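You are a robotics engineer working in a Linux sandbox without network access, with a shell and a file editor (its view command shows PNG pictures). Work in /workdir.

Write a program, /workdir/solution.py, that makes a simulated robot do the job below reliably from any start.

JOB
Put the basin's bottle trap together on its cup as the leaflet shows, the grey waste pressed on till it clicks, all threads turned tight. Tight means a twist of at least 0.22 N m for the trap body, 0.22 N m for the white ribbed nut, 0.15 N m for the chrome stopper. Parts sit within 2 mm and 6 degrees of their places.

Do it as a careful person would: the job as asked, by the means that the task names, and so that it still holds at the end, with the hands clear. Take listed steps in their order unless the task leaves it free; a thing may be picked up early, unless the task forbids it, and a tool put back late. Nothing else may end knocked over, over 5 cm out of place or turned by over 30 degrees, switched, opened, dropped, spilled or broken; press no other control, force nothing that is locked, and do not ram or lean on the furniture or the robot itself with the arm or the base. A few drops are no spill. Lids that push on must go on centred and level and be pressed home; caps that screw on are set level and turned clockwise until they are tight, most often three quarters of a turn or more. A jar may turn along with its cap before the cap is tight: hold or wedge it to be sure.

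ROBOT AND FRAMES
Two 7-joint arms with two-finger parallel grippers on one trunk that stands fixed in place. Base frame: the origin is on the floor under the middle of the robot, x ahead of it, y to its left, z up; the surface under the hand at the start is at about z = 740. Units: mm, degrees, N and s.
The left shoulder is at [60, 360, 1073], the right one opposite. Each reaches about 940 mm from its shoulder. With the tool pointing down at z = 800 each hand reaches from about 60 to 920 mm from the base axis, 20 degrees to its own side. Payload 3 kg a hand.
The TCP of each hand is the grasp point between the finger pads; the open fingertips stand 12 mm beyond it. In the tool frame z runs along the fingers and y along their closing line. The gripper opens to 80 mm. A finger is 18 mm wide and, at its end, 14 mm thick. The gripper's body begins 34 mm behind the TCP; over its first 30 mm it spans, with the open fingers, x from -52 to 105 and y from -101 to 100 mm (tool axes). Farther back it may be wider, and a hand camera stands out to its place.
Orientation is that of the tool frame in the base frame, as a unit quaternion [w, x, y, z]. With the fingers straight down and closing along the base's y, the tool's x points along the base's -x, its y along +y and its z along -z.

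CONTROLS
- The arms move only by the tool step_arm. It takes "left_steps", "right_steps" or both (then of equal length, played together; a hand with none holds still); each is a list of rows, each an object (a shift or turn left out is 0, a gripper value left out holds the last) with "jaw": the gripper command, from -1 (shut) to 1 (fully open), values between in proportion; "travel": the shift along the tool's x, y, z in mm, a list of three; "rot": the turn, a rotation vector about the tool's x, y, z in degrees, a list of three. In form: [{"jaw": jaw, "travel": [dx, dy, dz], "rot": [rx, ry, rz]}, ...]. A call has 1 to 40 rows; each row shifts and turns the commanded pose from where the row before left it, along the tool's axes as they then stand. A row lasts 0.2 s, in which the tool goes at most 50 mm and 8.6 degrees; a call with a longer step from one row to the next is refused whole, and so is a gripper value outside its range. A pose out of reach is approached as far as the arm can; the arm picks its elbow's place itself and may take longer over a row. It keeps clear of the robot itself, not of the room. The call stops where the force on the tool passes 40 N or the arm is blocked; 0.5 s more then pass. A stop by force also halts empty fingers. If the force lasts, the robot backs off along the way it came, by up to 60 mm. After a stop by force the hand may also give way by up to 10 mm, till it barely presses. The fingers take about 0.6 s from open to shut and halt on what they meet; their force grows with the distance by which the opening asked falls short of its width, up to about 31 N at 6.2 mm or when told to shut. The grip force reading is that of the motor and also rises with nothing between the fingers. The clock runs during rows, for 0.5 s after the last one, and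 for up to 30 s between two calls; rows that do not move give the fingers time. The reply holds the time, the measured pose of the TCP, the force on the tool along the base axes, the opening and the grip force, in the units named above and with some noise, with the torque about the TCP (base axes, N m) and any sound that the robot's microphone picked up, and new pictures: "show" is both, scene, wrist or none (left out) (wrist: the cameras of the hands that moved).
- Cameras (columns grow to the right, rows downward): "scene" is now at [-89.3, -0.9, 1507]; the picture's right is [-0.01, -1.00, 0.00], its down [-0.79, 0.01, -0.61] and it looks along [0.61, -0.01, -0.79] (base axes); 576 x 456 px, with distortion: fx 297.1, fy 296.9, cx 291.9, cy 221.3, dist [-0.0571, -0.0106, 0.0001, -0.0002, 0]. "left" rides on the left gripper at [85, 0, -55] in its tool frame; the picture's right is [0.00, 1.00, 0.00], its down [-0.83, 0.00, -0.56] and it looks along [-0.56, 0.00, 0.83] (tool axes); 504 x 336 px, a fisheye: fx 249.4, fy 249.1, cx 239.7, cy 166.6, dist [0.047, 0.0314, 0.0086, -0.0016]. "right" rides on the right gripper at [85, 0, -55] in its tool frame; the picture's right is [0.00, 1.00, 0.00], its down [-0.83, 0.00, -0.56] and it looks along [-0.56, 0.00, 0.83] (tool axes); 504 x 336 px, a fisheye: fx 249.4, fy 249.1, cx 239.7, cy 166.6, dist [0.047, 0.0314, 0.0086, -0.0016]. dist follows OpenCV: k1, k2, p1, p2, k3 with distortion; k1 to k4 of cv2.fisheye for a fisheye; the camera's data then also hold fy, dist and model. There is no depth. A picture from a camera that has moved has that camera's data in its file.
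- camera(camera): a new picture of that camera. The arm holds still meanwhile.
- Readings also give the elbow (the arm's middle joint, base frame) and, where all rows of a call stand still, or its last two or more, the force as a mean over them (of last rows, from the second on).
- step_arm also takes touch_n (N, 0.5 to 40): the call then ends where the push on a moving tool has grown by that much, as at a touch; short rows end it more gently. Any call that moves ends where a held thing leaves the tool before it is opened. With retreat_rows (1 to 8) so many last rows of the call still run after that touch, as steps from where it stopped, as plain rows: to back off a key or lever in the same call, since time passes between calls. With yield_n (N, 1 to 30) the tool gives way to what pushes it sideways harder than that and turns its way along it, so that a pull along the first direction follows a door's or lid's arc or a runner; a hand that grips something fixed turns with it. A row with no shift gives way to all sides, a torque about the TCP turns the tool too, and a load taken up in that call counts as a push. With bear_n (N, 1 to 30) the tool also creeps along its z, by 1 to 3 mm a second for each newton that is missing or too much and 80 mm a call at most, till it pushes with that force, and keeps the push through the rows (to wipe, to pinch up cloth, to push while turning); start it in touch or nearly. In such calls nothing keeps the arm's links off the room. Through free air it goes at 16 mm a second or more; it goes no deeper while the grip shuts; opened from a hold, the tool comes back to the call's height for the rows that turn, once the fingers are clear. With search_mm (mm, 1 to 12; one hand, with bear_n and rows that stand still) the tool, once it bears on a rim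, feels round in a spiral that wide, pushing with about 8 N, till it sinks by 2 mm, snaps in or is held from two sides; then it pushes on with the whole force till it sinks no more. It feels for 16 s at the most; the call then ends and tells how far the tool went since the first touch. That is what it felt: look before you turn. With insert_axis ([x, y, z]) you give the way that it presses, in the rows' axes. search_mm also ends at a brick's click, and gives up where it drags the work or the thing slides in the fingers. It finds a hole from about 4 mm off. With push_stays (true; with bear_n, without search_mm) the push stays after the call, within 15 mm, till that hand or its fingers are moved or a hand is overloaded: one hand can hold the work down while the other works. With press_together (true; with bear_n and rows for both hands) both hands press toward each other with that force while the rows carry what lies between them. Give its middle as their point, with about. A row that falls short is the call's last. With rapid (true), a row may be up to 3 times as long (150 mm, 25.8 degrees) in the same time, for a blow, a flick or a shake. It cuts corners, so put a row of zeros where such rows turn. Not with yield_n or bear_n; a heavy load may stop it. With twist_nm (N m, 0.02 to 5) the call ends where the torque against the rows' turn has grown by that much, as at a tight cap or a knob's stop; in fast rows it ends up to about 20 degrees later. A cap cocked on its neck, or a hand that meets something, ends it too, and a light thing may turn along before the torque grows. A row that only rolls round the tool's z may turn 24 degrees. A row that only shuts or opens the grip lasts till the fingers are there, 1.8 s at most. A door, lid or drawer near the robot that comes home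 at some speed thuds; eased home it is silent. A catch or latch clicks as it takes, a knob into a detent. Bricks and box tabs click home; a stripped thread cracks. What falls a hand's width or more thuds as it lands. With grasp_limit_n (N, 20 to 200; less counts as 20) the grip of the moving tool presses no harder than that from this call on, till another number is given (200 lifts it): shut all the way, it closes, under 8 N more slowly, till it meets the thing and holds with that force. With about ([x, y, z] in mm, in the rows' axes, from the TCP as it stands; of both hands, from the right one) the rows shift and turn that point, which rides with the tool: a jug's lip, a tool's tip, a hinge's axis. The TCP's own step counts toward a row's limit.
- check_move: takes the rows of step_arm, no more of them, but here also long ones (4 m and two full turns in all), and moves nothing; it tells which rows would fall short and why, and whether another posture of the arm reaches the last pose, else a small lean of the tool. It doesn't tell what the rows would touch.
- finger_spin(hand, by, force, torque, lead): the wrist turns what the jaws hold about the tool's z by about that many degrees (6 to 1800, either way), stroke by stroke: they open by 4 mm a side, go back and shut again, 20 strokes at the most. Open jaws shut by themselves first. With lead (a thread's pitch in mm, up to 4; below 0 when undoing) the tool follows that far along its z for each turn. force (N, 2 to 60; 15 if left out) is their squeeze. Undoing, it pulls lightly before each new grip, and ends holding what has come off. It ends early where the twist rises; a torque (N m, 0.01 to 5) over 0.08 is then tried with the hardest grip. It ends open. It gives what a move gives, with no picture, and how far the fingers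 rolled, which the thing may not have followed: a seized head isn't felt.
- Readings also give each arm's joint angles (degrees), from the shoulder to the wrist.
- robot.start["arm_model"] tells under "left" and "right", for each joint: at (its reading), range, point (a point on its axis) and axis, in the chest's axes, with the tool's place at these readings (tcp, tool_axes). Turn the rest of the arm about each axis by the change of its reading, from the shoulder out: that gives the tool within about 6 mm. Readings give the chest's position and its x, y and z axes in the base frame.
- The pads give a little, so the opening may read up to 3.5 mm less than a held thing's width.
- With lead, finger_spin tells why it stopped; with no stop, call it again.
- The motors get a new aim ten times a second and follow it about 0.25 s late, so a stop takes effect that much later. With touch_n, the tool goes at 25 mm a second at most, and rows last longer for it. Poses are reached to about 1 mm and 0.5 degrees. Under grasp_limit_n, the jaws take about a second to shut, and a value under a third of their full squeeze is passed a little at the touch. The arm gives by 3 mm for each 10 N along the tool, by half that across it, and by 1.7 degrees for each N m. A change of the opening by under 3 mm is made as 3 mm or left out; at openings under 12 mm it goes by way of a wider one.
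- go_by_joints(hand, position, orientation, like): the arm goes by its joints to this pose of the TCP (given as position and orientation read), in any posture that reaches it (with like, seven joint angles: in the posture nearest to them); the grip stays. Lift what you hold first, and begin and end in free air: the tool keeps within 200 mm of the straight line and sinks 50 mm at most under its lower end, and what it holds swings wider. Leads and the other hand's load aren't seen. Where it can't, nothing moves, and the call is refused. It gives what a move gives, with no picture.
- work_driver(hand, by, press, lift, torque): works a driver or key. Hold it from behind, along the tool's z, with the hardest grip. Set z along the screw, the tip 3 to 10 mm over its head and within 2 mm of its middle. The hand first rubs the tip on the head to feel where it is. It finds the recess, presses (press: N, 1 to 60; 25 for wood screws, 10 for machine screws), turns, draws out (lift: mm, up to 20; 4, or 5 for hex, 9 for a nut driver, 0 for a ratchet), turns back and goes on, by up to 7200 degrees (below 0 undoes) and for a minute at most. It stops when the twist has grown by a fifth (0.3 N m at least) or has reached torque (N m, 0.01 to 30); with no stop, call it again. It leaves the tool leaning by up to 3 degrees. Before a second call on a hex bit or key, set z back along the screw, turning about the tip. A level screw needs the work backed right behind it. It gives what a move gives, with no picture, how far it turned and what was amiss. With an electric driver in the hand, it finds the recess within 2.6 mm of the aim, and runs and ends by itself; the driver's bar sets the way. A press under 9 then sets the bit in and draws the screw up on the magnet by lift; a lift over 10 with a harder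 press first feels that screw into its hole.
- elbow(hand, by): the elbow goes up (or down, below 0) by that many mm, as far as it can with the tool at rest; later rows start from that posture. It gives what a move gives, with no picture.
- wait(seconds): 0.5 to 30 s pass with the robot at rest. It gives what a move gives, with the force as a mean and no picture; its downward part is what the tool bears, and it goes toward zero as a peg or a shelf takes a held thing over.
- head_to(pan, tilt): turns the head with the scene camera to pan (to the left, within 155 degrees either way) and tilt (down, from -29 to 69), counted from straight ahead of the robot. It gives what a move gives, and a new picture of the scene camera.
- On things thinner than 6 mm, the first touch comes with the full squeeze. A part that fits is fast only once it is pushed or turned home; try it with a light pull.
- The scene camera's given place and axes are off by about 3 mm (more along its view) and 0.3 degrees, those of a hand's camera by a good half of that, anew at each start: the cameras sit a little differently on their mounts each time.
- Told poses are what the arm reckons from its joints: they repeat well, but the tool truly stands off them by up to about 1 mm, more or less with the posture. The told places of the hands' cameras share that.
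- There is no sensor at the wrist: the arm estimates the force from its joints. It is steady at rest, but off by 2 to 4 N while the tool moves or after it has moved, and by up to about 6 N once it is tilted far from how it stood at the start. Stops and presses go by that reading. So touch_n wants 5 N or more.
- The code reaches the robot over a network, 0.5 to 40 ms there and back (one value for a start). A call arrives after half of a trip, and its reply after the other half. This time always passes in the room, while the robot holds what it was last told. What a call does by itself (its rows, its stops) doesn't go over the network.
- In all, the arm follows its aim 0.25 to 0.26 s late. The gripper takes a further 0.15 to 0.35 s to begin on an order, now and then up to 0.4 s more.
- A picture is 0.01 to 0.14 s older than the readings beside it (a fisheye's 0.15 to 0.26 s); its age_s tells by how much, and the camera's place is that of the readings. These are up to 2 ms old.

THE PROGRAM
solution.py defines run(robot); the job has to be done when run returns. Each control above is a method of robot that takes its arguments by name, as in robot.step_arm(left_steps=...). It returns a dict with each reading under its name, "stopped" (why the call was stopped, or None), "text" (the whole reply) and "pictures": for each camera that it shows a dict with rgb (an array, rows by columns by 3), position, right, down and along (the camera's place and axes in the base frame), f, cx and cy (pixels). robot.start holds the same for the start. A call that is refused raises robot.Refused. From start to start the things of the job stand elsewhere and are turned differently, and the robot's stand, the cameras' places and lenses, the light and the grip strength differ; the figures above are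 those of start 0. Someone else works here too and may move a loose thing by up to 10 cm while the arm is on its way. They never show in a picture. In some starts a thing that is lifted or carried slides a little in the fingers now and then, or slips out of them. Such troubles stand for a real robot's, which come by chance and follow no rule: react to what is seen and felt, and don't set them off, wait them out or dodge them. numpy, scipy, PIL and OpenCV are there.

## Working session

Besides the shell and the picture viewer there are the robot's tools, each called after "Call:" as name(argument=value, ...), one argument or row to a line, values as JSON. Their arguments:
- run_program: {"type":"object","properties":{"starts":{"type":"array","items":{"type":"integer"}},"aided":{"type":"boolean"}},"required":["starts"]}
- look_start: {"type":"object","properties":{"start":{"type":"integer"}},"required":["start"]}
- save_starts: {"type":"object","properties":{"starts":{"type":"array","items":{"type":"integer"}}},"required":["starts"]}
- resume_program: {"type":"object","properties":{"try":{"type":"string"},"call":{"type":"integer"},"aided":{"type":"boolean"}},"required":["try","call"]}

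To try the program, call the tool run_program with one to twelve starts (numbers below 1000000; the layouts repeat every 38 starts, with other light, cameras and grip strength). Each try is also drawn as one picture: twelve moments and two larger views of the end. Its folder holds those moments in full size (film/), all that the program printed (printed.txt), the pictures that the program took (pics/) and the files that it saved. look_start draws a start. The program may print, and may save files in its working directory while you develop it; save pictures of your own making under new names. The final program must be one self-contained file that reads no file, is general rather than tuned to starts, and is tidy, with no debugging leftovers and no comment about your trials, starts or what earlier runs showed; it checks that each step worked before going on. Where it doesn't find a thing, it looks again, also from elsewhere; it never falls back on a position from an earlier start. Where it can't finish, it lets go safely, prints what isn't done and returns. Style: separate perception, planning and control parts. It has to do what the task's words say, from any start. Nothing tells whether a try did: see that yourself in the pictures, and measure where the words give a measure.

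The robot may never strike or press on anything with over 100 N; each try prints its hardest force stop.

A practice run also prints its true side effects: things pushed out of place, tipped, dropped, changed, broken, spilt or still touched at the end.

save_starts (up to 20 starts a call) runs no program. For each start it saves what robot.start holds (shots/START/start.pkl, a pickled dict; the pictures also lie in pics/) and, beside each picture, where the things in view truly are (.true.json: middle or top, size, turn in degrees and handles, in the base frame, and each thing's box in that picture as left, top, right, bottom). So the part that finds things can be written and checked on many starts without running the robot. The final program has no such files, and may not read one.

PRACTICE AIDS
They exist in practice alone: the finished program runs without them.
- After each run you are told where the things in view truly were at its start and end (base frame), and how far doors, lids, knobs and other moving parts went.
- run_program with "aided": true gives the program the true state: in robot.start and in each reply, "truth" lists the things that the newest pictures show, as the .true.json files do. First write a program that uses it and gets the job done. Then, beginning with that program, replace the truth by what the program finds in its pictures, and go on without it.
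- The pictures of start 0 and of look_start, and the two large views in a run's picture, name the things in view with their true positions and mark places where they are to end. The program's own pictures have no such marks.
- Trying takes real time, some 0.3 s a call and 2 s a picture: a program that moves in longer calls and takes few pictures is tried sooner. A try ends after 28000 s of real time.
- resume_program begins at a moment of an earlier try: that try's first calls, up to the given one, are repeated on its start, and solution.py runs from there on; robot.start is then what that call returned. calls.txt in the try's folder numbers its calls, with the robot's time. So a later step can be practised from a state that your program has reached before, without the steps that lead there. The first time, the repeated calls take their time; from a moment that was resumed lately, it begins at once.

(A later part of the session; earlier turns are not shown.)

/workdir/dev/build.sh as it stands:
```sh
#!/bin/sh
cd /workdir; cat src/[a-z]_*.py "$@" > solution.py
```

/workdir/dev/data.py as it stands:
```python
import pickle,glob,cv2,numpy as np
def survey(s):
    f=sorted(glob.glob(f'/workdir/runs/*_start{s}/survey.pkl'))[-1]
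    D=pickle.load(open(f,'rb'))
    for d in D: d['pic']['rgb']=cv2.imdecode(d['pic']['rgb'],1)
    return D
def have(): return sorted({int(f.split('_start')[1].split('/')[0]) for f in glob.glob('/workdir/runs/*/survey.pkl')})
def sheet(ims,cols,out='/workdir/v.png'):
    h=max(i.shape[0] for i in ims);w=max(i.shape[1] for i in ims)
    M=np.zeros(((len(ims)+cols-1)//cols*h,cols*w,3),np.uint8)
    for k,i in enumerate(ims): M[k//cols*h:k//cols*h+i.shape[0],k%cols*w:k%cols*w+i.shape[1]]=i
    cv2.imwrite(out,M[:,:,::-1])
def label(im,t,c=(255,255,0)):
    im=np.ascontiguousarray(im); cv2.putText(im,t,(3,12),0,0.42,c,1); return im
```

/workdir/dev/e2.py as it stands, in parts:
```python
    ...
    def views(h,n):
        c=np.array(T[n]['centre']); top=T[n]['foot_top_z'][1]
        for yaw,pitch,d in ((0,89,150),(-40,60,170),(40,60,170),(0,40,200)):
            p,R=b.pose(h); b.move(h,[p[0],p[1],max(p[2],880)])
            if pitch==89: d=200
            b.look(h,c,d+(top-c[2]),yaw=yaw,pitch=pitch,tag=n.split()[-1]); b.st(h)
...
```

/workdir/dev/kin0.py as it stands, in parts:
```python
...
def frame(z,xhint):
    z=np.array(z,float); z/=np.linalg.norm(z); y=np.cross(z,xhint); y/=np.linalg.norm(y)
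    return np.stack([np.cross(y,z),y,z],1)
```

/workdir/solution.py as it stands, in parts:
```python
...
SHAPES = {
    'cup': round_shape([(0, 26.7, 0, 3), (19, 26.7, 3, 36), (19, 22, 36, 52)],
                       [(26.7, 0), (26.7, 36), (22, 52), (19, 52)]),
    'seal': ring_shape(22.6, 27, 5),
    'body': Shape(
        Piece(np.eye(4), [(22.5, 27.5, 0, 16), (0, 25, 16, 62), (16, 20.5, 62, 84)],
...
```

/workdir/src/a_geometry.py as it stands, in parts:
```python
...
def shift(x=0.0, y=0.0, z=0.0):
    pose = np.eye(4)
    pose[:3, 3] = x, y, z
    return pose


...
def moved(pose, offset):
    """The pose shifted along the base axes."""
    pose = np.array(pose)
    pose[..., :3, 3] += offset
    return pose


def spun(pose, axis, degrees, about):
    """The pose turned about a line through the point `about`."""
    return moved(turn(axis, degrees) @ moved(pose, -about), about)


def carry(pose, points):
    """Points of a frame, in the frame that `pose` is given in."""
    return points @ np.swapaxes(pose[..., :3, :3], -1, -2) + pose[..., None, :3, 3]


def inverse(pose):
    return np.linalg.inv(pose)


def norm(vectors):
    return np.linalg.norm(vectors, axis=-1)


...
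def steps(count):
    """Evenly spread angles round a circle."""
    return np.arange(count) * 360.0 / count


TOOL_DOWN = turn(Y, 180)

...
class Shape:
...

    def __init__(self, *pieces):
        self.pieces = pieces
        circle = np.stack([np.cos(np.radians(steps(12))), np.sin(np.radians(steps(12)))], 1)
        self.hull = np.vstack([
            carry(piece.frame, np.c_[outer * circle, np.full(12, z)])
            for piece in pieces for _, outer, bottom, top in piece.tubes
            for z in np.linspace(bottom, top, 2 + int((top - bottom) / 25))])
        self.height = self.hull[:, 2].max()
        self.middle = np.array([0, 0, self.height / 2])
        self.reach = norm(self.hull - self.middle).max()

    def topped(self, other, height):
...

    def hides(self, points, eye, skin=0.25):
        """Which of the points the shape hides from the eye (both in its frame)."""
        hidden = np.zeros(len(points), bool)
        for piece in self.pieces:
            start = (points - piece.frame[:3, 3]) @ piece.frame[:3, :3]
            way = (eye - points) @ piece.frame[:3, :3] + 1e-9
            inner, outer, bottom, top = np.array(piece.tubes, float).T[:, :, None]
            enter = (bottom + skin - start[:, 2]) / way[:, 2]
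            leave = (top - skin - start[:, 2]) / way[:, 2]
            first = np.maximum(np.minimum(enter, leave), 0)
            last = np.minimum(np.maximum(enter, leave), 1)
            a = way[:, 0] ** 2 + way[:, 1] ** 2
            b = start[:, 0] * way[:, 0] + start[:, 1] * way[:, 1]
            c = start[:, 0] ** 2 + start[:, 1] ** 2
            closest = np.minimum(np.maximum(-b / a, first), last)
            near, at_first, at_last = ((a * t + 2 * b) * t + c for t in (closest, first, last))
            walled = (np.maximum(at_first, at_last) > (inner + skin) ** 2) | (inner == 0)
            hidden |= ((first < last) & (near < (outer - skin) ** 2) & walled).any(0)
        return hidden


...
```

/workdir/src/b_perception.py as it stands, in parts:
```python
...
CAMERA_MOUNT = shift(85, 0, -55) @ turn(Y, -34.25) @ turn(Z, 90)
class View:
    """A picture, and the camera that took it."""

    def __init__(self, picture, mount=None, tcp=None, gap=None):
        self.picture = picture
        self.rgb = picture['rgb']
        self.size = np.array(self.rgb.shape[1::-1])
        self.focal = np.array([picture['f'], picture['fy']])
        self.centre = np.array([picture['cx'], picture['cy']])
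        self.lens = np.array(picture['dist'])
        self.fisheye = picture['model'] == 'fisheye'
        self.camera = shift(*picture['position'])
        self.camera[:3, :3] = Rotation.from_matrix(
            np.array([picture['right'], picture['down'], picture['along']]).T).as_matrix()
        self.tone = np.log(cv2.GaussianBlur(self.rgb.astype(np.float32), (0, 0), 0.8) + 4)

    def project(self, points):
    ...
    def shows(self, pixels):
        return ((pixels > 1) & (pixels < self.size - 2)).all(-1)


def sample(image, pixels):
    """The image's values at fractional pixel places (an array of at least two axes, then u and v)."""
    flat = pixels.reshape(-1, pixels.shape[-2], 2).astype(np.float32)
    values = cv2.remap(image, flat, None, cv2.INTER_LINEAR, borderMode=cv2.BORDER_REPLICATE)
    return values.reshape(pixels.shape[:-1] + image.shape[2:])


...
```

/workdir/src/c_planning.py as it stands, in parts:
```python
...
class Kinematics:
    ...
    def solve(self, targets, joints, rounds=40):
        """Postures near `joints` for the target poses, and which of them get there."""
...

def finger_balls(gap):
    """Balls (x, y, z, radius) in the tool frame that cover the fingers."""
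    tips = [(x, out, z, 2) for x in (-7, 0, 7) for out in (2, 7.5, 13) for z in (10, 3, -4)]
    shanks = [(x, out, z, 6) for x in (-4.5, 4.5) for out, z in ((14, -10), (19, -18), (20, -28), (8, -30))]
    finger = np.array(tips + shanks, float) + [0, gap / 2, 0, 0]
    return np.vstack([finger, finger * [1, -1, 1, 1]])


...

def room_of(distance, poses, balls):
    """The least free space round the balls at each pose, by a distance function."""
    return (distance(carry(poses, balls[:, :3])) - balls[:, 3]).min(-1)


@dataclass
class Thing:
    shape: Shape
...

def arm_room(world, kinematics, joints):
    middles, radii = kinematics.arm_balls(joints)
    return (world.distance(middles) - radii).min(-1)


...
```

View /workdir/v.png

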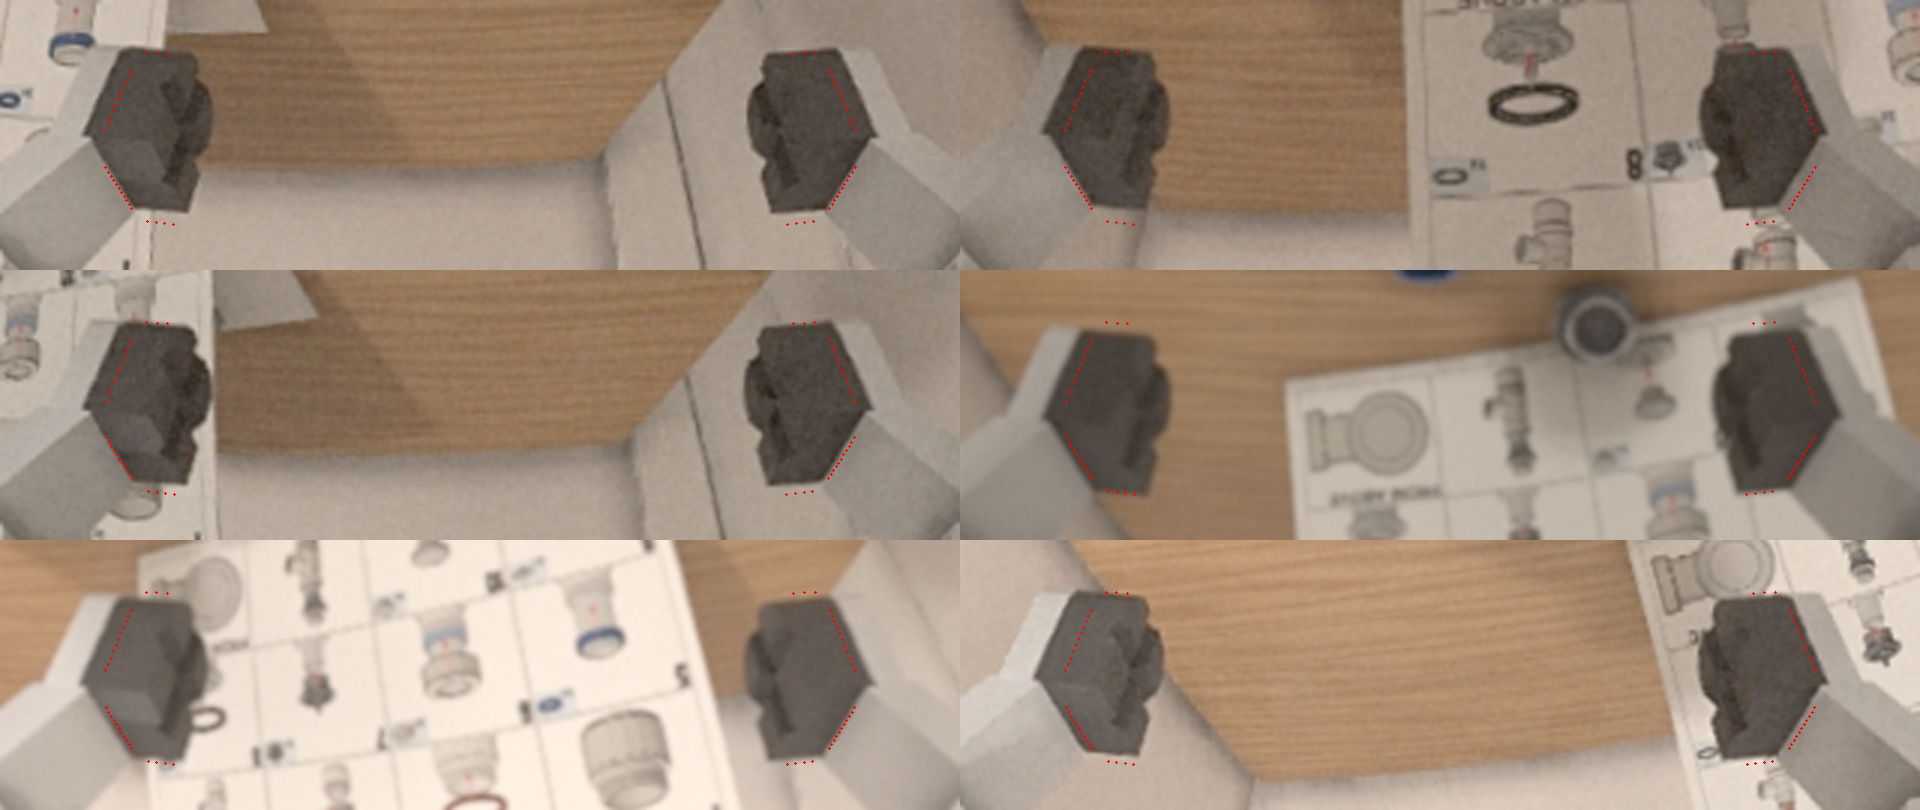

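```bash
cd /workdir; python3 - <<'EOF'
s=open('src/a_geometry.py').read()
s=s.replace('''    def __init__(self, *pieces):
        self.pieces = pieces
        circle = np.stack([np.cos(np.radians(steps(12))), np.sin(np.radians(steps(12)))], 1)
        self.hull = np.vstack([
            carry(piece.frame, np.c_[outer * circle, np.full(12, z)])
            for piece in pieces for _, outer, bottom, top in piece.tubes
            for z in np.linspace(bottom, top, 2 + int((top - bottom) / 25))])
''','''    def __init__(self, *pieces):
        self.pieces = pieces
        self.hull = np.vstack([
            carry(piece.frame, circle(outer, z, 16))
            for piece in pieces for _, outer, bottom, top in piece.tubes
            for z in np.linspace(bottom, top, 2 + int((top - bottom) / 25))])
        rims = [carry(piece.frame, circle(radius, z, 6 + int(radius * 1.2)))
                for piece in pieces for radius, z in piece.rims] or [np.zeros((0, 3))]
        self.rim_points = np.vstack(rims)
        self.rim_ways = np.vstack([(np.roll(rim, -1, 0) - np.roll(rim, 1, 0)) / 2 for rim in rims])
''')
s=s.replace('''    def hides(self''','''    def outline(self, eye):
        """Points on the edges that show from the eye, and the stretch of edge each stands for."""
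        points, ways = [self.rim_points], [self.rim_ways]
        for piece in self.pieces:
            x, y, _ = (eye - piece.frame[:3, 3]) @ piece.frame[:3, :3]
            for _, outer, bottom, top in piece.tubes:
                count = int((top - bottom) / 4.5)
                if count > 1 and np.hypot(x, y) > outer + 1:
                    angles = np.arctan2(y, x) + np.repeat([-1, 1], count) * np.arccos(outer / np.hypot(x, y))
                    heights = bottom + (top - bottom) * np.tile(np.arange(count) + 0.5, 2) / count
                    points.append(carry(piece.frame, np.c_[outer * np.cos(angles), outer * np.sin(angles), heights]))
                    ways.append(np.tile(piece.frame[:3, 2] * (top - bottom) / count, (2 * count, 1)))
        points, ways = np.vstack(points), np.vstack(ways)
        shown = ~self.hides(points, eye)
        return points[shown], ways[shown]

    def hides(self''')
s=s.replace('''TOOL_DOWN =''','''def circle(radius, z, count):
    angles = np.radians(steps(count))
    return np.c_[radius * np.cos(angles), radius * np.sin(angles), np.full(count, z)]


TOOL_DOWN =''')
# hand balls belong to the geometry
p=open('src/c_planning.py').read()
i=p.index('def finger_balls'); j=p.index('def room_of')
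k=p.index('@dataclass\nclass Thing'); l=p.index('def arm_room')
s+='\n\n'+p[i:j]+p[k:l].rstrip()+'\n'
p=p[:i]+p[j:k]+p[l:]
open('src/a_geometry.py','w').write(s); open('src/c_planning.py','w').write(p)

s=open('src/b_perception.py').read()
s=s.replace('''    def __init__(self, picture, mount=None, tcp=None, gap=None):
        self.picture = picture
        self.rgb = picture['rgb']
''','''    def __init__(self, picture, tool=None, mount=None, gap=None):
        self.rgb = picture['rgb']
''')
s=s.replace('''        self.tone = np.log(cv2.GaussianBlur(self.rgb.astype(np.float32), (0, 0), 0.8) + 4)
''','''        self.fingers = np.zeros((0, 4))
        if tool is not None:
            self.tool = moved(self.camera @ inverse(shift(*-mount[:3, 3]) @ mount), tool[:3, 3] - self.camera[:3, 3])
            self.camera = self.tool @ mount
            self.fingers = finger_balls(gap)
        self.eye = self.camera[:3, 3]
        self.smooth = cv2.GaussianBlur(self.rgb.astype(np.float32), (0, 0), 0.7)
        self.tone = np.log(self.smooth + 4)
''')
s=s.replace('''def sample(image''','''    def fingers_hide(self, points):
        if not len(self.fingers):
            return np.zeros(len(points), bool)
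        sight, middles = points - self.eye, carry(self.tool, self.fingers[:, :3]) - self.eye
        length = norm(sight)[:, None]
        along = sight @ middles.T / length
        nearest = np.minimum(along, length)
        return ((middles ** 2).sum(1) - nearest * (2 * along - nearest) < (self.fingers[:, 3] + 2.2) ** 2).any(1)


def sample(image''').replace(""".all(-1)


    def fingers_hide""",""".all(-1)

    def fingers_hide""")
s+='''

class Pads:
    """The outline of the open fingers' dark pads, in the tool frame."""

    CORNERS = np.array([(8.5, 42, 9.0), (8.5, 48.5, 9.0), (8.5, 48.5, -8), (-7.5, 48.5, -7), (-7.5, 41, -7)])
    middle = np.zeros(3)

    def outline(self, _):
        sides = [(start, end) for corners in (self.CORNERS, self.CORNERS[::-1] * [1, -1, 1])
                 for start, end in zip(corners, corners[1:])]
        shares = np.linspace(0.2, 0.8, 8)[:, None]
        return (np.vstack([start + shares * (end - start) for start, end in sides]),
                np.repeat([(end - start) / 8 for start, end in sides], 8, 0))


class Trace:
    """The edges of a shape as they should lie in a view."""

    def __init__(self, shape, pose, view, blockers=()):
        points, ways = shape.outline((view.eye - pose[:3, 3]) @ pose[:3, :3])
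        points, ways = carry(pose, points), ways @ pose[:3, :3].T
        pixels = view.project(points)
        along = (view.project(points + ways / 20) - pixels) * 20
        self.whole_length = norm(along).sum()
        keep = view.shows(pixels) & ~view.fingers_hide(points)
        for thing in blockers:
            local = carry(inverse(thing.pose), np.vstack([points, view.eye]))
            keep &= ~thing.shape.hides(local[:-1], local[-1], skin=-1.0)
        self.view, self.points, self.pixels = view, points[keep], pixels[keep]
        self.lengths = norm(along[keep])
        self.normals = along[keep] @ [[0, 1], [-1, 0]] / (self.lengths[:, None] + 1e-9)

    def nearest_edges(self, reach):
        """For each point: how far along its normal the likeliest edge lies (px), and how clear it is."""
        offsets = np.arange(-reach - 1, reach + 1.1, 0.5)
        across = self.pixels[:, None] + offsets[:, None] * self.normals[:, None]
        aside = self.normals[:, None] @ [[0, 1], [-1, 0]]
        profile = sum(sample(self.view.smooth, across + step * aside) for step in (-1, 0, 1)) / 3
        slope = norm(profile[:, 2:] - profile[:, :-2])
        before, here, after = slope[:, :-2], slope[:, 1:-1], slope[:, 2:]
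        contrast = here / (profile[:, 2:-2].mean(-1) + 25)
        clear = np.where((here >= before) & (here > after), clearness(contrast), 0)
        found = offsets[2:-2] + (before - after) / np.minimum(before - 2 * here + after, -1e-6) / 4
        best = np.arange(len(found)), (clear * np.exp(-(offsets[2:-2] / reach) ** 2)).argmax(1)
        return found[best] * (clear[best] > 0), clear[best]


def clearness(contrast):
    """0 to 1: how surely a change of colour (per px, as a share of the brightness) is an edge."""
    return contrast ** 2 / (contrast ** 2 + 0.07 ** 2)


def refine(shape, pose, views, slack, blockers=(), reaches=(3, 2.5, 2, 1.5, 1.5), axes=np.eye(3)):
    """Fits the pose to the edges in the views.

    `slack` tells how far the first pose may be off: mm along and degrees about each of the `axes`.
    """
    change = np.zeros(6)
    stiffness = np.diag(1 / np.maximum(slack, 1e-3) ** 2)
    for reach in reaches:
        middle = carry(pose, shape.middle[None])[0]
        matrix, vector = stiffness.copy(), -stiffness @ change
        for view in views:
            trace = Trace(shape, pose, view, blockers)
            if len(trace.points) < 6:
                continue
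            offsets, clear = trace.nearest_edges(reach)
            motions = np.concatenate([np.broadcast_to(axes.T[:, None], (3,) + trace.points.shape),
                                      np.radians(np.cross(axes.T[:, None], trace.points - middle))])
            rows = ((view.project(trace.points + motions / 10) - trace.pixels) * trace.normals).sum(-1) * 10
            weights = clear * trace.lengths / 8 / (1 + (2 * offsets / reach) ** 2)
            matrix += rows * weights @ rows.T
            vector += rows * weights @ offsets
        step = np.linalg.solve(matrix, vector)
        change += step
        pose = moved(spun(pose, axes @ step[3:], 1, middle), axes @ step[:3])
    return pose


def find_mount(picture):
    """Where a hand's camera truly sits on the tool, from how it sees the open fingers."""
    view = View(picture)
    view.camera = CAMERA_MOUNT
    trace = Trace(Pads(), np.eye(4), view)
    grid = np.stack(np.meshgrid(*[np.arange(-7, 7.1, 0.5)] * 2, np.arange(-4, 4.1, 2)), -1).reshape(-1, 3)
    offsets = grid @ CAMERA_MOUNT[:3, :3].T
    pixels = view.project(trace.points + offsets[:, None])
    darker = sample(view.tone, pixels + 1.5 * trace.normals) - sample(view.tone, pixels - 1.5 * trace.normals)
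    rough = shift(*offsets[np.clip(darker.mean(-1), -0.5, 0.5).sum(1).argmax()])
    return inverse(refine(Pads(), rough, [view], (9, 9, 9, 0, 0, 0), reaches=(2, 2, 1.5, 1.5))) @ CAMERA_MOUNT
'''
open('src/b_perception.py','w').write(s)
EOF
dev/build.sh
cat > /tmp/pad.py <<'EOF'
import sys,time,pickle; sys.path.insert(0,'dev')
exec(open('solution.py').read())
from data import *
np.set_printoptions(precision=2,suppress=True,linewidth=200)
S={s:survey(s)[:2] for s in range(38)}
for it in range(4):
    T=[];R=[]
    for s in S:
        for d in S[s]:
            m=find_mount(d['pic']); T.append(m[:3,3]-CAMERA_MOUNT[:3,3])
            v=View(d['pic']); v.camera=m; tr=Trace(Pads(),np.eye(4),v); o,c=tr.nearest_edges(2.5); R.append(o)
    T=np.array(T);R=np.array(R); print('left',T[::2].mean(0),T[::2].std(0),'right',T[1::2].mean(0),T[1::2].std(0))
    print(np.median(R,0).reshape(8,8)); print('spread',np.median(abs(R-np.median(R,0))))
    # adjust corners: residual + mean shift to zero (x,z)
    from scipy.optimize import least_squares
    v.camera=CAMERA_MOUNT; tr=Trace(Pads(),np.eye(4),v); C0=Pads.CORNERS.copy()
    mean=T.mean(0)*[1,0,1]
    target=v.project(tr.points-mean)+np.median(R,0)[:,None]*tr.normals
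    def f(x):
        Pads.CORNERS=C0+x.reshape(5,3); t=Trace(Pads(),np.eye(4),v); return np.r_[((t.pixels-target)*tr.normals).sum(1),0.1*x]
    x=least_squares(f,np.zeros(15)).x; Pads.CORNERS=C0+x.reshape(5,3); print(Pads.CORNERS.round(2).tolist())
EOF
python3 /tmp/pad.py
```

```text
left [-1.14 -0.01 -1.34] [3.57 4.94 3.26] right [-1.52  0.78 -1.35] [3.87 5.68 3.07]
[[ 0.01 -0.03 -0.09 -0.01  0.    0.06  0.16  0.19]
 [-0.33  0.17  0.06  0.06 -0.05  0.    0.02  0.02]
 [ 0.03  0.    0.   -0.11 -0.02  0.   -0.36 -0.19]
 [ 0.06  0.    0.   -0.06 -0.02 -0.07 -0.15  0.  ]
 [ 0.02  0.01  0.04  0.2   0.21  0.   -0.03  0.03]
 [-0.18 -0.16 -0.31 -0.18 -0.2   0.    0.07 -0.1 ]
 [-0.05  0.   -0.04 -0.01  0.06  0.07  0.02 -0.02]
 [ 0.03  0.09  0.14  0.12 -0.05 -0.14 -0.14  0.08]]
spread 0.6851679950486869
[[9.76, 41.99, 10.47], [9.72, 48.58, 10.34], [9.59, 48.64, -6.46], [-6.47, 48.88, -5.47], [-6.64, 40.99, -5.41]]
left [-0.61 -0.04 -1.46] [3.86 4.82 2.82] right [-1.65 -0.27 -0.39] [4.12 5.86 3.34]
[[ 0.03 -0.07 -0.03 -0.01  0.   -0.01  0.    0.  ]
 [ 0.25  0.08  0.05  0.01 -0.   -0.07 -0.03  0.19]
 [-0.05 -0.06  0.01  0.1   0.01  0.05  0.07  0.  ]
 [ 0.    0.08  0.07  0.    0.   -0.16 -0.02  0.  ]
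 [ 0.05  0.   -0.    0.19  0.2   0.17  0.08  0.13]
 [-0.08 -0.02  0.03 -0.09 -0.1  -0.02  0.01  0.03]
 [-0.02  0.02 -0.04  0.12  0.03  0.01 -0.04  0.05]
 [ 0.04  0.01  0.08  0.   -0.13 -0.22 -0.2  -0.07]]
spread 0.6677104728296399
[[10.78, 42.02, 11.58], [10.69, 48.64, 11.37], [10.44, 48.83, -5.35], [-5.67, 49.13, -4.29], [-5.99, 40.98, -4.24]]
left [-0.38  0.31 -1.49] [3.97 5.28 2.45] right [-1.94 -1.03 -0.86] [4.16 5.98 3.34]
[[-0.   -0.05  0.03  0.03  0.04  0.    0.   -0.11]
 [ 0.23  0.09  0.03  0.01 -0.14 -0.07  0.01  0.05]
 [ 0.    0.11  0.02 -0.15 -0.02  0.    0.07  0.19]
 [ 0.    0.    0.   -0.03 -0.01 -0.   -0.06  0.  ]
 [ 0.    0.   -0.05  0.1   0.07  0.11  0.04  0.16]
 [-0.01 -0.08  0.13  0.    0.07 -0.27  0.03 -0.18]
 [ 0.   -0.12 -0.06  0.    0.04 -0.02  0.02  0.09]
 [ 0.15  0.1   0.03 -0.   -0.08 -0.29 -0.32 -0.08]]
spread 0.6787041034549475
[[11.96, 42.07, 12.83], [11.78, 48.62, 12.55], [11.42, 49.0, -4.07], [-4.79, 49.27, -2.91], [-5.22, 40.95, -2.87]]
left [-0.62  1.3  -0.53] [4.37 5.32 3.08] right [-1.91 -0.52 -0.69] [4.43 6.37 3.4 ]
[[ 0.04  0.01  0.01  0.01  0.09 -0.03 -0.11 -0.  ]
 [ 0.09  0.11  0.01 -0.02 -0.04 -0.01  0.06  0.08]
 [-0.21 -0.2   0.01  0.   -0.03  0.16  0.07  0.03]
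 [ 0.   -0.01 -0.12 -0.36 -0.07  0.    0.26  0.03]
 [ 0.04  0.   -0.    0.    0.12  0.16  0.    0.  ]
 [-0.01 -0.29  0.    0.01  0.    0.04  0.   -0.31]
 [ 0.01 -0.12  0.    0.    0.03 -0.04 -0.07 -0.05]
 [ 0.18  0.08  0.07  0.   -0.13 -0.35 -0.23 -0.17]]
spread 0.6495437151752412
[[12.95, 42.14, 13.83], [12.73, 48.83, 13.39], [12.23, 49.31, -3.23], [-4.11, 49.5, -1.98], [-4.62, 40.92, -1.84]]
```

```bash
cd /workdir; sed -i 's/darker = sample(view.tone, pixels + 1.5 \* trace.normals) - sample(view.tone, pixels - 1.5 \* trace.normals)/darker = sample(view.tone, pixels - 1.5 * trace.normals) - sample(view.tone, pixels + 1.5 * trace.normals)/' src/b_perception.py; dev/build.sh; python3 /tmp/pad.py | tail -22
```

```text
left [0.13 0.45 0.04] [1.84 1.26 2.07] right [-0.24 -0.05  0.1 ] [2.02 1.17 2.2 ]
[[ 0.01  0.05  0.03  0.05  0.02  0.01  0.01  0.06]
 [-0.03  0.04 -0.01 -0.06 -0.03 -0.02 -0.06 -0.09]
 [-0.   -0.04  0.   -0.04  0.   -0.01 -0.01 -0.01]
 [ 0.17 -0.01 -0.09 -0.13 -0.01  0.04  0.06  0.09]
 [ 0.1   0.05  0.   -0.1  -0.14 -0.15 -0.03  0.07]
 [-0.07 -0.    0.    0.   -0.02  0.    0.01 -0.  ]
 [ 0.02 -0.01 -0.04 -0.08 -0.06 -0.1  -0.09 -0.12]
 [ 0.03 -0.01 -0.    0.   -0.03 -0.04  0.03  0.04]]
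spread 0.2743540480732918
[[8.83, 42.0, 9.39], [8.83, 48.33, 9.52], [9.03, 48.37, -6.98], [-6.99, 48.89, -6.47], [-7.17, 41.0, -6.37]]
left [0.01 0.55 0.02] [1.87 1.22 2.11] right [-0.03  0.05 -0.08] [2.04 1.   2.18]
[[ 0.01  0.03  0.04  0.06  0.06  0.01  0.01  0.07]
 [ 0.    0.06 -0.02 -0.07 -0.03 -0.02 -0.06 -0.11]
 [ 0.   -0.02  0.    0.    0.   -0.    0.    0.01]
 [ 0.06 -0.01 -0.04 -0.11 -0.01  0.01  0.05  0.  ]
 [ 0.08  0.03 -0.02 -0.05 -0.09 -0.11 -0.02  0.32]
 [-0.08 -0.    0.    0.    0.    0.    0.   -0.  ]
 [-0.01  0.01 -0.03 -0.06 -0.07 -0.09 -0.08 -0.09]
 [-0.   -0.03 -0.04 -0.03 -0.04 -0.04 -0.    0.03]]
spread 0.29878629941958934
[[8.84, 42.0, 9.4], [8.85, 48.34, 9.54], [9.06, 48.37, -6.94], [-6.96, 48.91, -6.44], [-7.16, 41.0, -6.36]]
```

```bash
cd /workdir; cat > /tmp/pad2.py <<'EOF'
import sys,time,pickle; sys.path.insert(0,'dev')
exec(open('solution.py').read())
from data import *
np.set_printoptions(precision=1,suppress=True,linewidth=200)
Pads.CORNERS=np.array([[8.84, 42.0, 9.4], [8.85, 48.34, 9.54], [9.06, 48.37, -6.94], [-6.96, 48.91, -6.44], [-7.16, 41.0, -6.36]])
ims=[]
for s in range(0,12):
    D=survey(s)
    for side in ('left','right'):
        T=[];Q=[]
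        for d in [d for d in D if d['side']==side][:6]:
            m=find_mount(d['pic']); T.append((m[:3,3]-CAMERA_MOUNT[:3,3])@CAMERA_MOUNT[:3,:3])
            v=View(d['pic']); v.camera=m; tr=Trace(Pads(),np.eye(4),v); o,c=tr.nearest_edges(2.5); Q.append(np.median(abs(o)))
            if len(T)==1 and s<6:
                im=cv2.resize((255*(v.rgb[215:305,80:400]/255.)**0.6).astype(np.uint8),None,fx=3,fy=3,interpolation=cv2.INTER_CUBIC)
                for q in tr.pixels: cv2.circle(im,tuple(np.round((q-[80,215]+0.5)*3-0.5).astype(int)),1,(255,0,0),-1)
                ims.append(im)
        print(s,side[0],*T,'%.2f'%np.mean(Q))
sheet(ims,2)
EOF
python3 /tmp/pad2.py
```

```text
0 l [0.1 1.1 3.3] [0.1 1.  3.3] [0.1 1.  3.4] [0.1 1.  3.3] [0.2 1.  3.3] [0.1 1.  3.4] 0.33
0 r [2.1 0.1 0.3] [2.  0.1 0.3] [2.  0.1 0.4] [2.1 0.1 0.3] [2.1 0.  0.2] [ 2.2 -0.1  0.3] 0.21
1 l [-0.9 -0.3  3.5] [-0.9 -0.3  3.5] [-0.9 -0.3  3.5] [-0.9 -0.3  3.5] [-0.9 -0.3  3.5] [-0.9 -0.3  3.5] 0.32
1 r [-0.9  0.2  0.2] [-0.9  0.2  0.2] [-0.9  0.3  0.2] [-0.9  0.3  0.2] [-1.   0.2  0.2] [-0.9  0.2  0.2] 0.15
2 l [-0.6 -1.1  1.8] [-0.5 -1.2  1.7] [-0.5 -1.1  1.7] [-0.5 -1.2  1.8] [-0.5 -1.2  1.8] [-0.5 -1.2  1.8] 0.30
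2 r [-0.4 -1.4  1.7] [-0.6 -1.3  2.1] [-0.7 -1.3  2.1] [-0.7 -1.3  2.1] [ 0.6 -0.4  3.9] [ 0.5 -0.4  4. ] 0.25
3 l [ 0.2 -0.8  1.3] [-0.7 -0.2  2.8] [-0.8 -0.2  2.8] [-0.8 -0.2  2.8] [-0.8 -0.2  2.8] [-0.8 -0.3  2.9] 0.21
3 r [1.  1.4 1.7] [-0.1  0.6 -0.1] [-0.1  0.6 -0.1] [-0.1  0.6 -0. ] [1.  1.4 1.8] [0.  0.7 0.2] 0.24
4 l [ 2.  -0.  -2.2] [ 2.   0.  -2.2] [ 2.  -0.  -2.1] [ 2.   0.  -2.2] [ 2.  -0.  -2.2] [ 2.  0. -2.] 0.28
4 r [ 2.5 -0.8  0. ] [ 2.5 -0.9  0.1] [ 2.5 -0.8  0.1] [ 2.5 -0.8  0.1] [ 2.5 -0.8  0.1] [ 2.5 -0.9 -0. ] 0.14
5 l [-1.   0.4  0.4] [-1.  -2.2 -1.3] [-1.  -2.6 -1.6] [-1.  -2.4 -1.4] [-1.   0.3  0.4] [-1.  -2.3 -1.4] 0.38
5 r [-0.4 -0.7  0.9] [-1.6 -0.1  2.7] [-1.6 -0.1  2.6] [-1.6 -0.1  2.6] [-0.4 -0.8  0.9] [-0.4 -0.7  0.9] 0.33
6 l [-0.6 -0.4 -5.6] [-0.7 -0.5 -5.8] [ 0.5  0.3 -3.6] [-0.4  1.6 -2.9] [-0.7 -0.5 -5.8] [-0.7 -0.4 -5.7] 0.57
6 r [ 0.5 -0.2  2.7] [ 0.5 -0.2  2.7] [ 0.5 -0.2  2.7] [ 0.5 -0.3  2.7] [ 0.5 -0.2  2.7] [-0.7  0.4  4.4] 0.42
7 l [ 2.2 -0.7  2.7] [1.  0.  4.3] [1.  0.  4.3] [1.  0.1 4.3] [0.9 0.  4.3] [ 2.1 -0.8  2.6] 0.24
7 r [-1.9  1.9  2.4] [-1.6  1.6  1.8] [-2.   1.9  2.4] [-1.8  1.8  2.1] [0.4 2.  2.5] [-0.7  1.2  0.6] 0.25
8 l [ 0.6 -0.1  3.5] [ 0.7 -0.1  3.4] [ 0.6 -0.1  3.5] [ 0.6 -0.1  3.5] [ 0.6 -0.1  3.5] [ 0.6 -0.1  3.5] 0.43
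8 r [1.5 0.4 3.6] [1.5 0.4 3.5] [1.5 0.4 3.6] [1.5 0.4 3.6] [1.5 0.4 3.5] [1.5 0.4 3.5] 0.27
9 l [ 0.1 -1.8 -5.2] [ 0.1 -1.8 -5.2] [ 0.1 -1.8 -5.3] [ 0.  -1.7 -5.2] [ 1.3 -1.1 -3.4] [ 0.2 -1.8 -5.2] 0.41
9 r [ 1.9 -1.2 -0.9] [ 3.  -0.5  0.9] [ 3.  -0.5  0.9] [ 1.8 -1.2 -1. ] [ 1.8 -1.3 -1. ] [ 1.9 -1.3 -1. ] 0.32
10 l [ 1.6 -0.8 -1.8] [ 1.6 -0.9 -1.8] [ 1.5 -0.8 -1.7] [ 1.6 -0.8 -1.8] [ 1.5 -0.8 -1.8] [ 1.6 -0.8 -1.8] 0.17
10 r [-1.6  0.5 -1.9] [-1.6  0.5 -1.9] [-1.6  0.5 -1.9] [-0.4  1.3  0.2] [-1.6  0.5 -1.8] [-1.6  0.5 -1.8] 0.15
11 l [-0.1 -0.3  1.2] [-0.1 -0.3  1.3] [-0.1 -0.3  1.3] [-0.1 -0.3  1.3] [-0.1 -0.3  1.3] [-0.2 -0.3  1.3] 0.43
11 r [0.  0.3 0.1] [-0.   0.2  0.1] [-0.   0.2  0.1] [-0.   0.2  0.1] [-0.   0.2  0.1] [0.  0.3 0.1] 0.12
```

View /workdir/v.png

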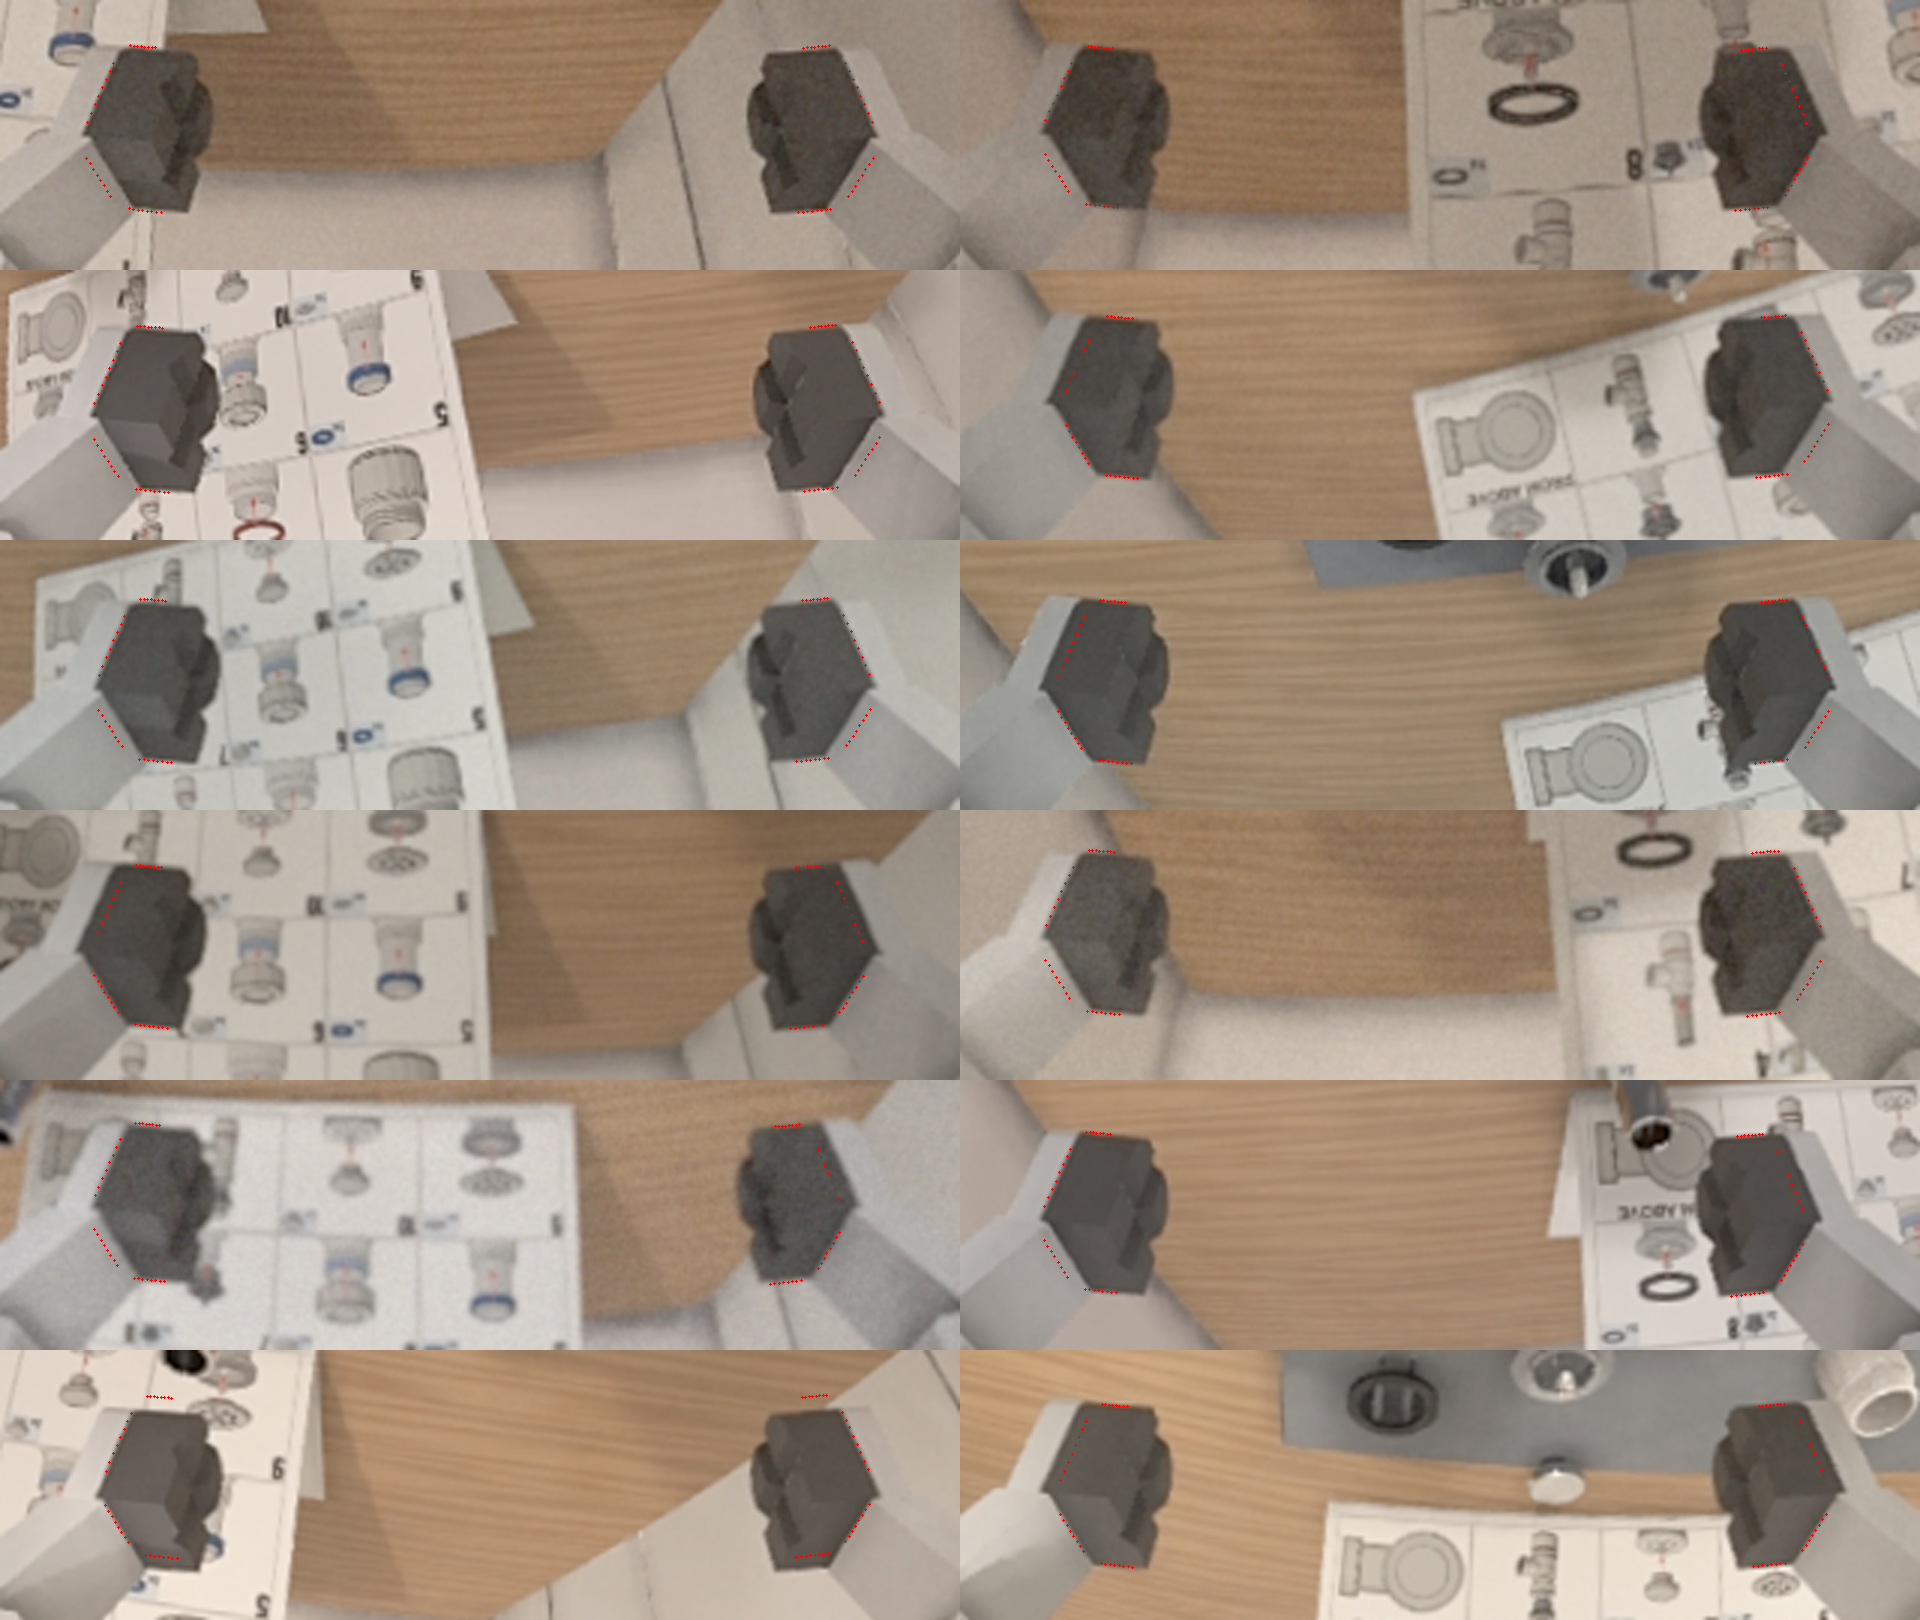

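```bash
cd /workdir; python3 - <<'EOF'
s=open('src/b_perception.py').read()
i=s.index('    CORNERS ='); j=s.index('class Trace')
s=s[:i]+'''    SIDES = np.array([[(8.8, 43.3, 9.4), (8.8, 47, 9.5)], [(8.8, 48.8, 6.2), (9, 48.8, -3.6)],
                      [(5.9, 47.6, -6.8), (-3.8, 47.9, -6.5)], [(-7, 47.3, -6.4), (-7.1, 42.6, -6.4)]])
    middle = np.zeros(3)

    def outline(self, _):
        starts, ends = np.vstack([self.SIDES, self.SIDES[:, ::-1] * [1, -1, 1]]).swapaxes(0, 1)
        return np.linspace(starts, ends, 8, axis=1).reshape(-1, 3), np.repeat((ends - starts) / 4, 8, 0)


'''+s[j:]
open('src/b_perception.py','w').write(s)
s=open('/tmp/pad.py').read()
s=s.replace('CORNERS','SIDES').replace('reshape(5,3)','reshape(4,2,3)').replace('np.zeros(15)','np.zeros(24)').replace('nearest_edges(2.5)','nearest_edges(3.5)')
open('/tmp/pad.py','w').write(s)
EOF
dev/build.sh; python3 /tmp/pad.py | tail -22
```

```text
left [0.06 0.31 0.05] [1.44 0.87 1.83] right [-0.05  0.16 -0.05] [1.48 0.8  1.89]
[[-0.01  0.01  0.   -0.    0.01  0.01  0.01  0.02]
 [ 0.05  0.06  0.02 -0.04 -0.02 -0.04 -0.03 -0.04]
 [ 0.    0.    0.01  0.01  0.01  0.01  0.02  0.02]
 [ 0.06  0.    0.01  0.05  0.05  0.02  0.03  0.07]
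 [-0.04 -0.01 -0.   -0.01  0.01 -0.01 -0.02 -0.01]
 [ 0.06  0.04  0.02 -0.   -0.03 -0.05 -0.04 -0.02]
 [-0.03 -0.02  0.01 -0.01 -0.02  0.01 -0.01 -0.02]
 [ 0.02 -0.01 -0.02 -0.06 -0.08 -0.04 -0.05  0.03]]
spread 0.10131353046745062
[[[8.8, 43.3, 9.4], [8.78, 47.0, 9.48]], [[9.13, 49.28, 6.21], [9.3, 49.27, -3.61]], [[5.91, 47.49, -6.68], [-3.79, 47.77, -6.36]], [[-7.07, 47.31, -6.52], [-7.1, 42.61, -6.43]]]
left [0.05 0.31 0.05] [1.44 0.87 1.83] right [-0.05  0.16 -0.05] [1.48 0.8  1.89]
[[-0.    0.01  0.01  0.01  0.01  0.01  0.01  0.02]
 [ 0.04  0.06  0.03 -0.05 -0.02 -0.03 -0.02 -0.05]
 [ 0.01  0.01  0.02  0.    0.01  0.01  0.02  0.03]
 [ 0.06  0.    0.02  0.05  0.05  0.02  0.03  0.05]
 [-0.05 -0.03 -0.02 -0.01  0.02 -0.01 -0.02 -0.01]
 [ 0.07  0.04  0.01 -0.01 -0.03 -0.03 -0.03 -0.03]
 [-0.03 -0.02  0.02 -0.01 -0.01  0.01 -0.   -0.01]
 [ 0.01 -0.01 -0.03 -0.06 -0.08 -0.04 -0.05  0.03]]
spread 0.1021353229880333
[[[8.8, 43.3, 9.4], [8.78, 47.0, 9.48]], [[9.13, 49.28, 6.21], [9.3, 49.27, -3.61]], [[5.91, 47.49, -6.68], [-3.79, 47.77, -6.36]], [[-7.07, 47.32, -6.52], [-7.1, 42.61, -6.43]]]
```

```bash
cd /workdir; python3 - <<'EOF'
s=open('src/b_perception.py').read()
i=s.index('    SIDES ='); j=s.index('    middle = np.zeros(3)')
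s=s[:i]+'''    SIDES = np.array([[(8.8, 43.3, 9.4), (8.8, 47, 9.5)], [(9.1, 49.3, 6.2), (9.3, 49.3, -3.6)],
                      [(5.9, 47.5, -6.7), (-3.8, 47.8, -6.35)], [(-7.1, 47.3, -6.5), (-7.1, 42.6, -6.4)]])
'''+s[j:]
open('src/b_perception.py','w').write(s)
EOF
dev/build.sh
cat >> dev/data.py <<'EOF'
def views_of(s,G,tags=None):
    D=survey(s); mounts={d['side']:G['find_mount'](d['pic']) for d in D[:2]}
    out=[]
    for d in D[2:]:
        if tags and d['tag'] not in tags: continue
        v=G['View'](d['pic'],d['tool'],mounts[d['side']],d['gap']) if d['side'] else G['View'](d['pic'])
        v.d=d; out.append(v)
    return out
def tile(v,centre,pts=None,half=50,scale=4,text='',col=(255,0,0),gamma=0.7):
    c=np.round(v.project(np.array(centre,float))).astype(int)
    im=cv2.getRectSubPix(np.ascontiguousarray(v.rgb),(2*half+1,2*half+1),(float(np.clip(c[0],0,503)),float(np.clip(c[1],0,335))))
    c=np.clip(c,0,[503,335])
    im=cv2.resize((255*(im/255.)**gamma).astype(np.uint8),None,fx=scale,fy=scale,interpolation=cv2.INTER_CUBIC)
    if pts is not None:
        for q in pts: cv2.circle(im,tuple(int(x) for x in np.round((q-c+half+0.5)*scale-0.5)),1,col,-1)
    return label(im[::-1,::-1],text)
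EOF
cat > /tmp/acc.py <<'EOF'
import sys,time,pickle; sys.path.insert(0,'dev')
exec(open('solution.py').read())
from data import *
np.set_printoptions(precision=2,suppress=True,linewidth=200)
R=[]
for s in range(38):
    for v in views_of(s,globals(),SHAPES):
        n=v.d['tag']; t=v.d['truth'][n]
        if t['tilt']>1 or n=='body': continue
        p0=shift(*t['centre'][:2],t['foot_top_z'][0])
        p=refine(SHAPES[n],p0,[v],(5,5,0,0,0,0))
        e=p[:3,3]-p0[:3,3]; h=v.camera[:3,0]*[1,1,0]; h/=norm(h); f=np.cross(h,Z)
        el=np.degrees(np.arcsin((v.eye-p0[:3,3])[2]/norm(v.eye-p0[:3,3])))
        R.append((n,v.d['side'],e@h,e@f,e[0],e[1],el,s))
pickle.dump(R,open('/tmp/R.pkl','wb'))
for side in ('left','right'):
  for n in list(SHAPES)+[None]:
    a=np.array([r[2:] for r in R if r[1]==side and n in(r[0],None)])
    if len(a): print(side,n,len(a),'tool y, fwd, X, Y',np.median(a[:,:4],0),a[:,:4].std(0))
EOF
python3 /tmp/acc.py
```

```text
left cup 42 tool y, fwd, X, Y [-0.23 -0.44 -0.26  0.34] [0.5  0.51 0.51 0.58]
left seal 68 tool y, fwd, X, Y [-0.28 -0.58 -0.2   0.19] [0.48 0.5  0.76 0.53]
left pipe 24 tool y, fwd, X, Y [-0.16 -1.12 -0.13  0.44] [0.64 0.73 0.97 0.86]
left washer 8 tool y, fwd, X, Y [ 0.13 -1.09  0.57  0.02] [0.32 0.65 0.5  0.89]
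left nut 38 tool y, fwd, X, Y [-0.28 -0.23 -0.14  0.13] [0.46 0.53 0.66 0.47]
left waste 2 tool y, fwd, X, Y [-0.74 -0.7  -0.37  1.22] [0.15 0.84 0.22 0.32]
left strainer 46 tool y, fwd, X, Y [-0.28 -0.7  -0.33  0.24] [0.43 0.67 0.68 0.71]
left stopper 34 tool y, fwd, X, Y [-0.13 -0.87  0.41  0.32] [0.49 0.75 0.63 0.89]
left None 262 tool y, fwd, X, Y [-0.22 -0.62 -0.12  0.26] [0.5  0.64 0.73 0.68]
right cup 36 tool y, fwd, X, Y [-0.09 -0.02  0.05  0.12] [0.49 0.53 0.45 0.57]
right seal 8 tool y, fwd, X, Y [-0.34 -0.57  0.44 -0.25] [0.52 0.43 0.53 0.61]
right pipe 48 tool y, fwd, X, Y [ 0.01 -0.7   0.16 -0.36] [0.44 0.58 0.68 0.7 ]
right washer 34 tool y, fwd, X, Y [-0.32 -0.58  0.22 -0.34] [0.49 0.62 0.58 0.76]
right nut 2 tool y, fwd, X, Y [-0.14 -0.15  0.33  0.08] [0.1  0.28 0.1  0.04]
right waste 54 tool y, fwd, X, Y [-0.17 -0.7   0.2  -0.37] [0.43 0.49 0.66 0.64]
right gasket 76 tool y, fwd, X, Y [-0.22 -0.55 -0.12 -0.45] [0.43 0.51 0.52 0.55]
right strainer 12 tool y, fwd, X, Y [-0.19 -0.46  0.15 -0.08] [0.35 0.44 0.61 0.52]
right stopper 38 tool y, fwd, X, Y [-0.11 -1.06  0.23 -0.57] [0.37 0.69 0.74 0.67]
right None 308 tool y, fwd, X, Y [-0.16 -0.58  0.14 -0.34] [0.45 0.59 0.62 0.65]
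```

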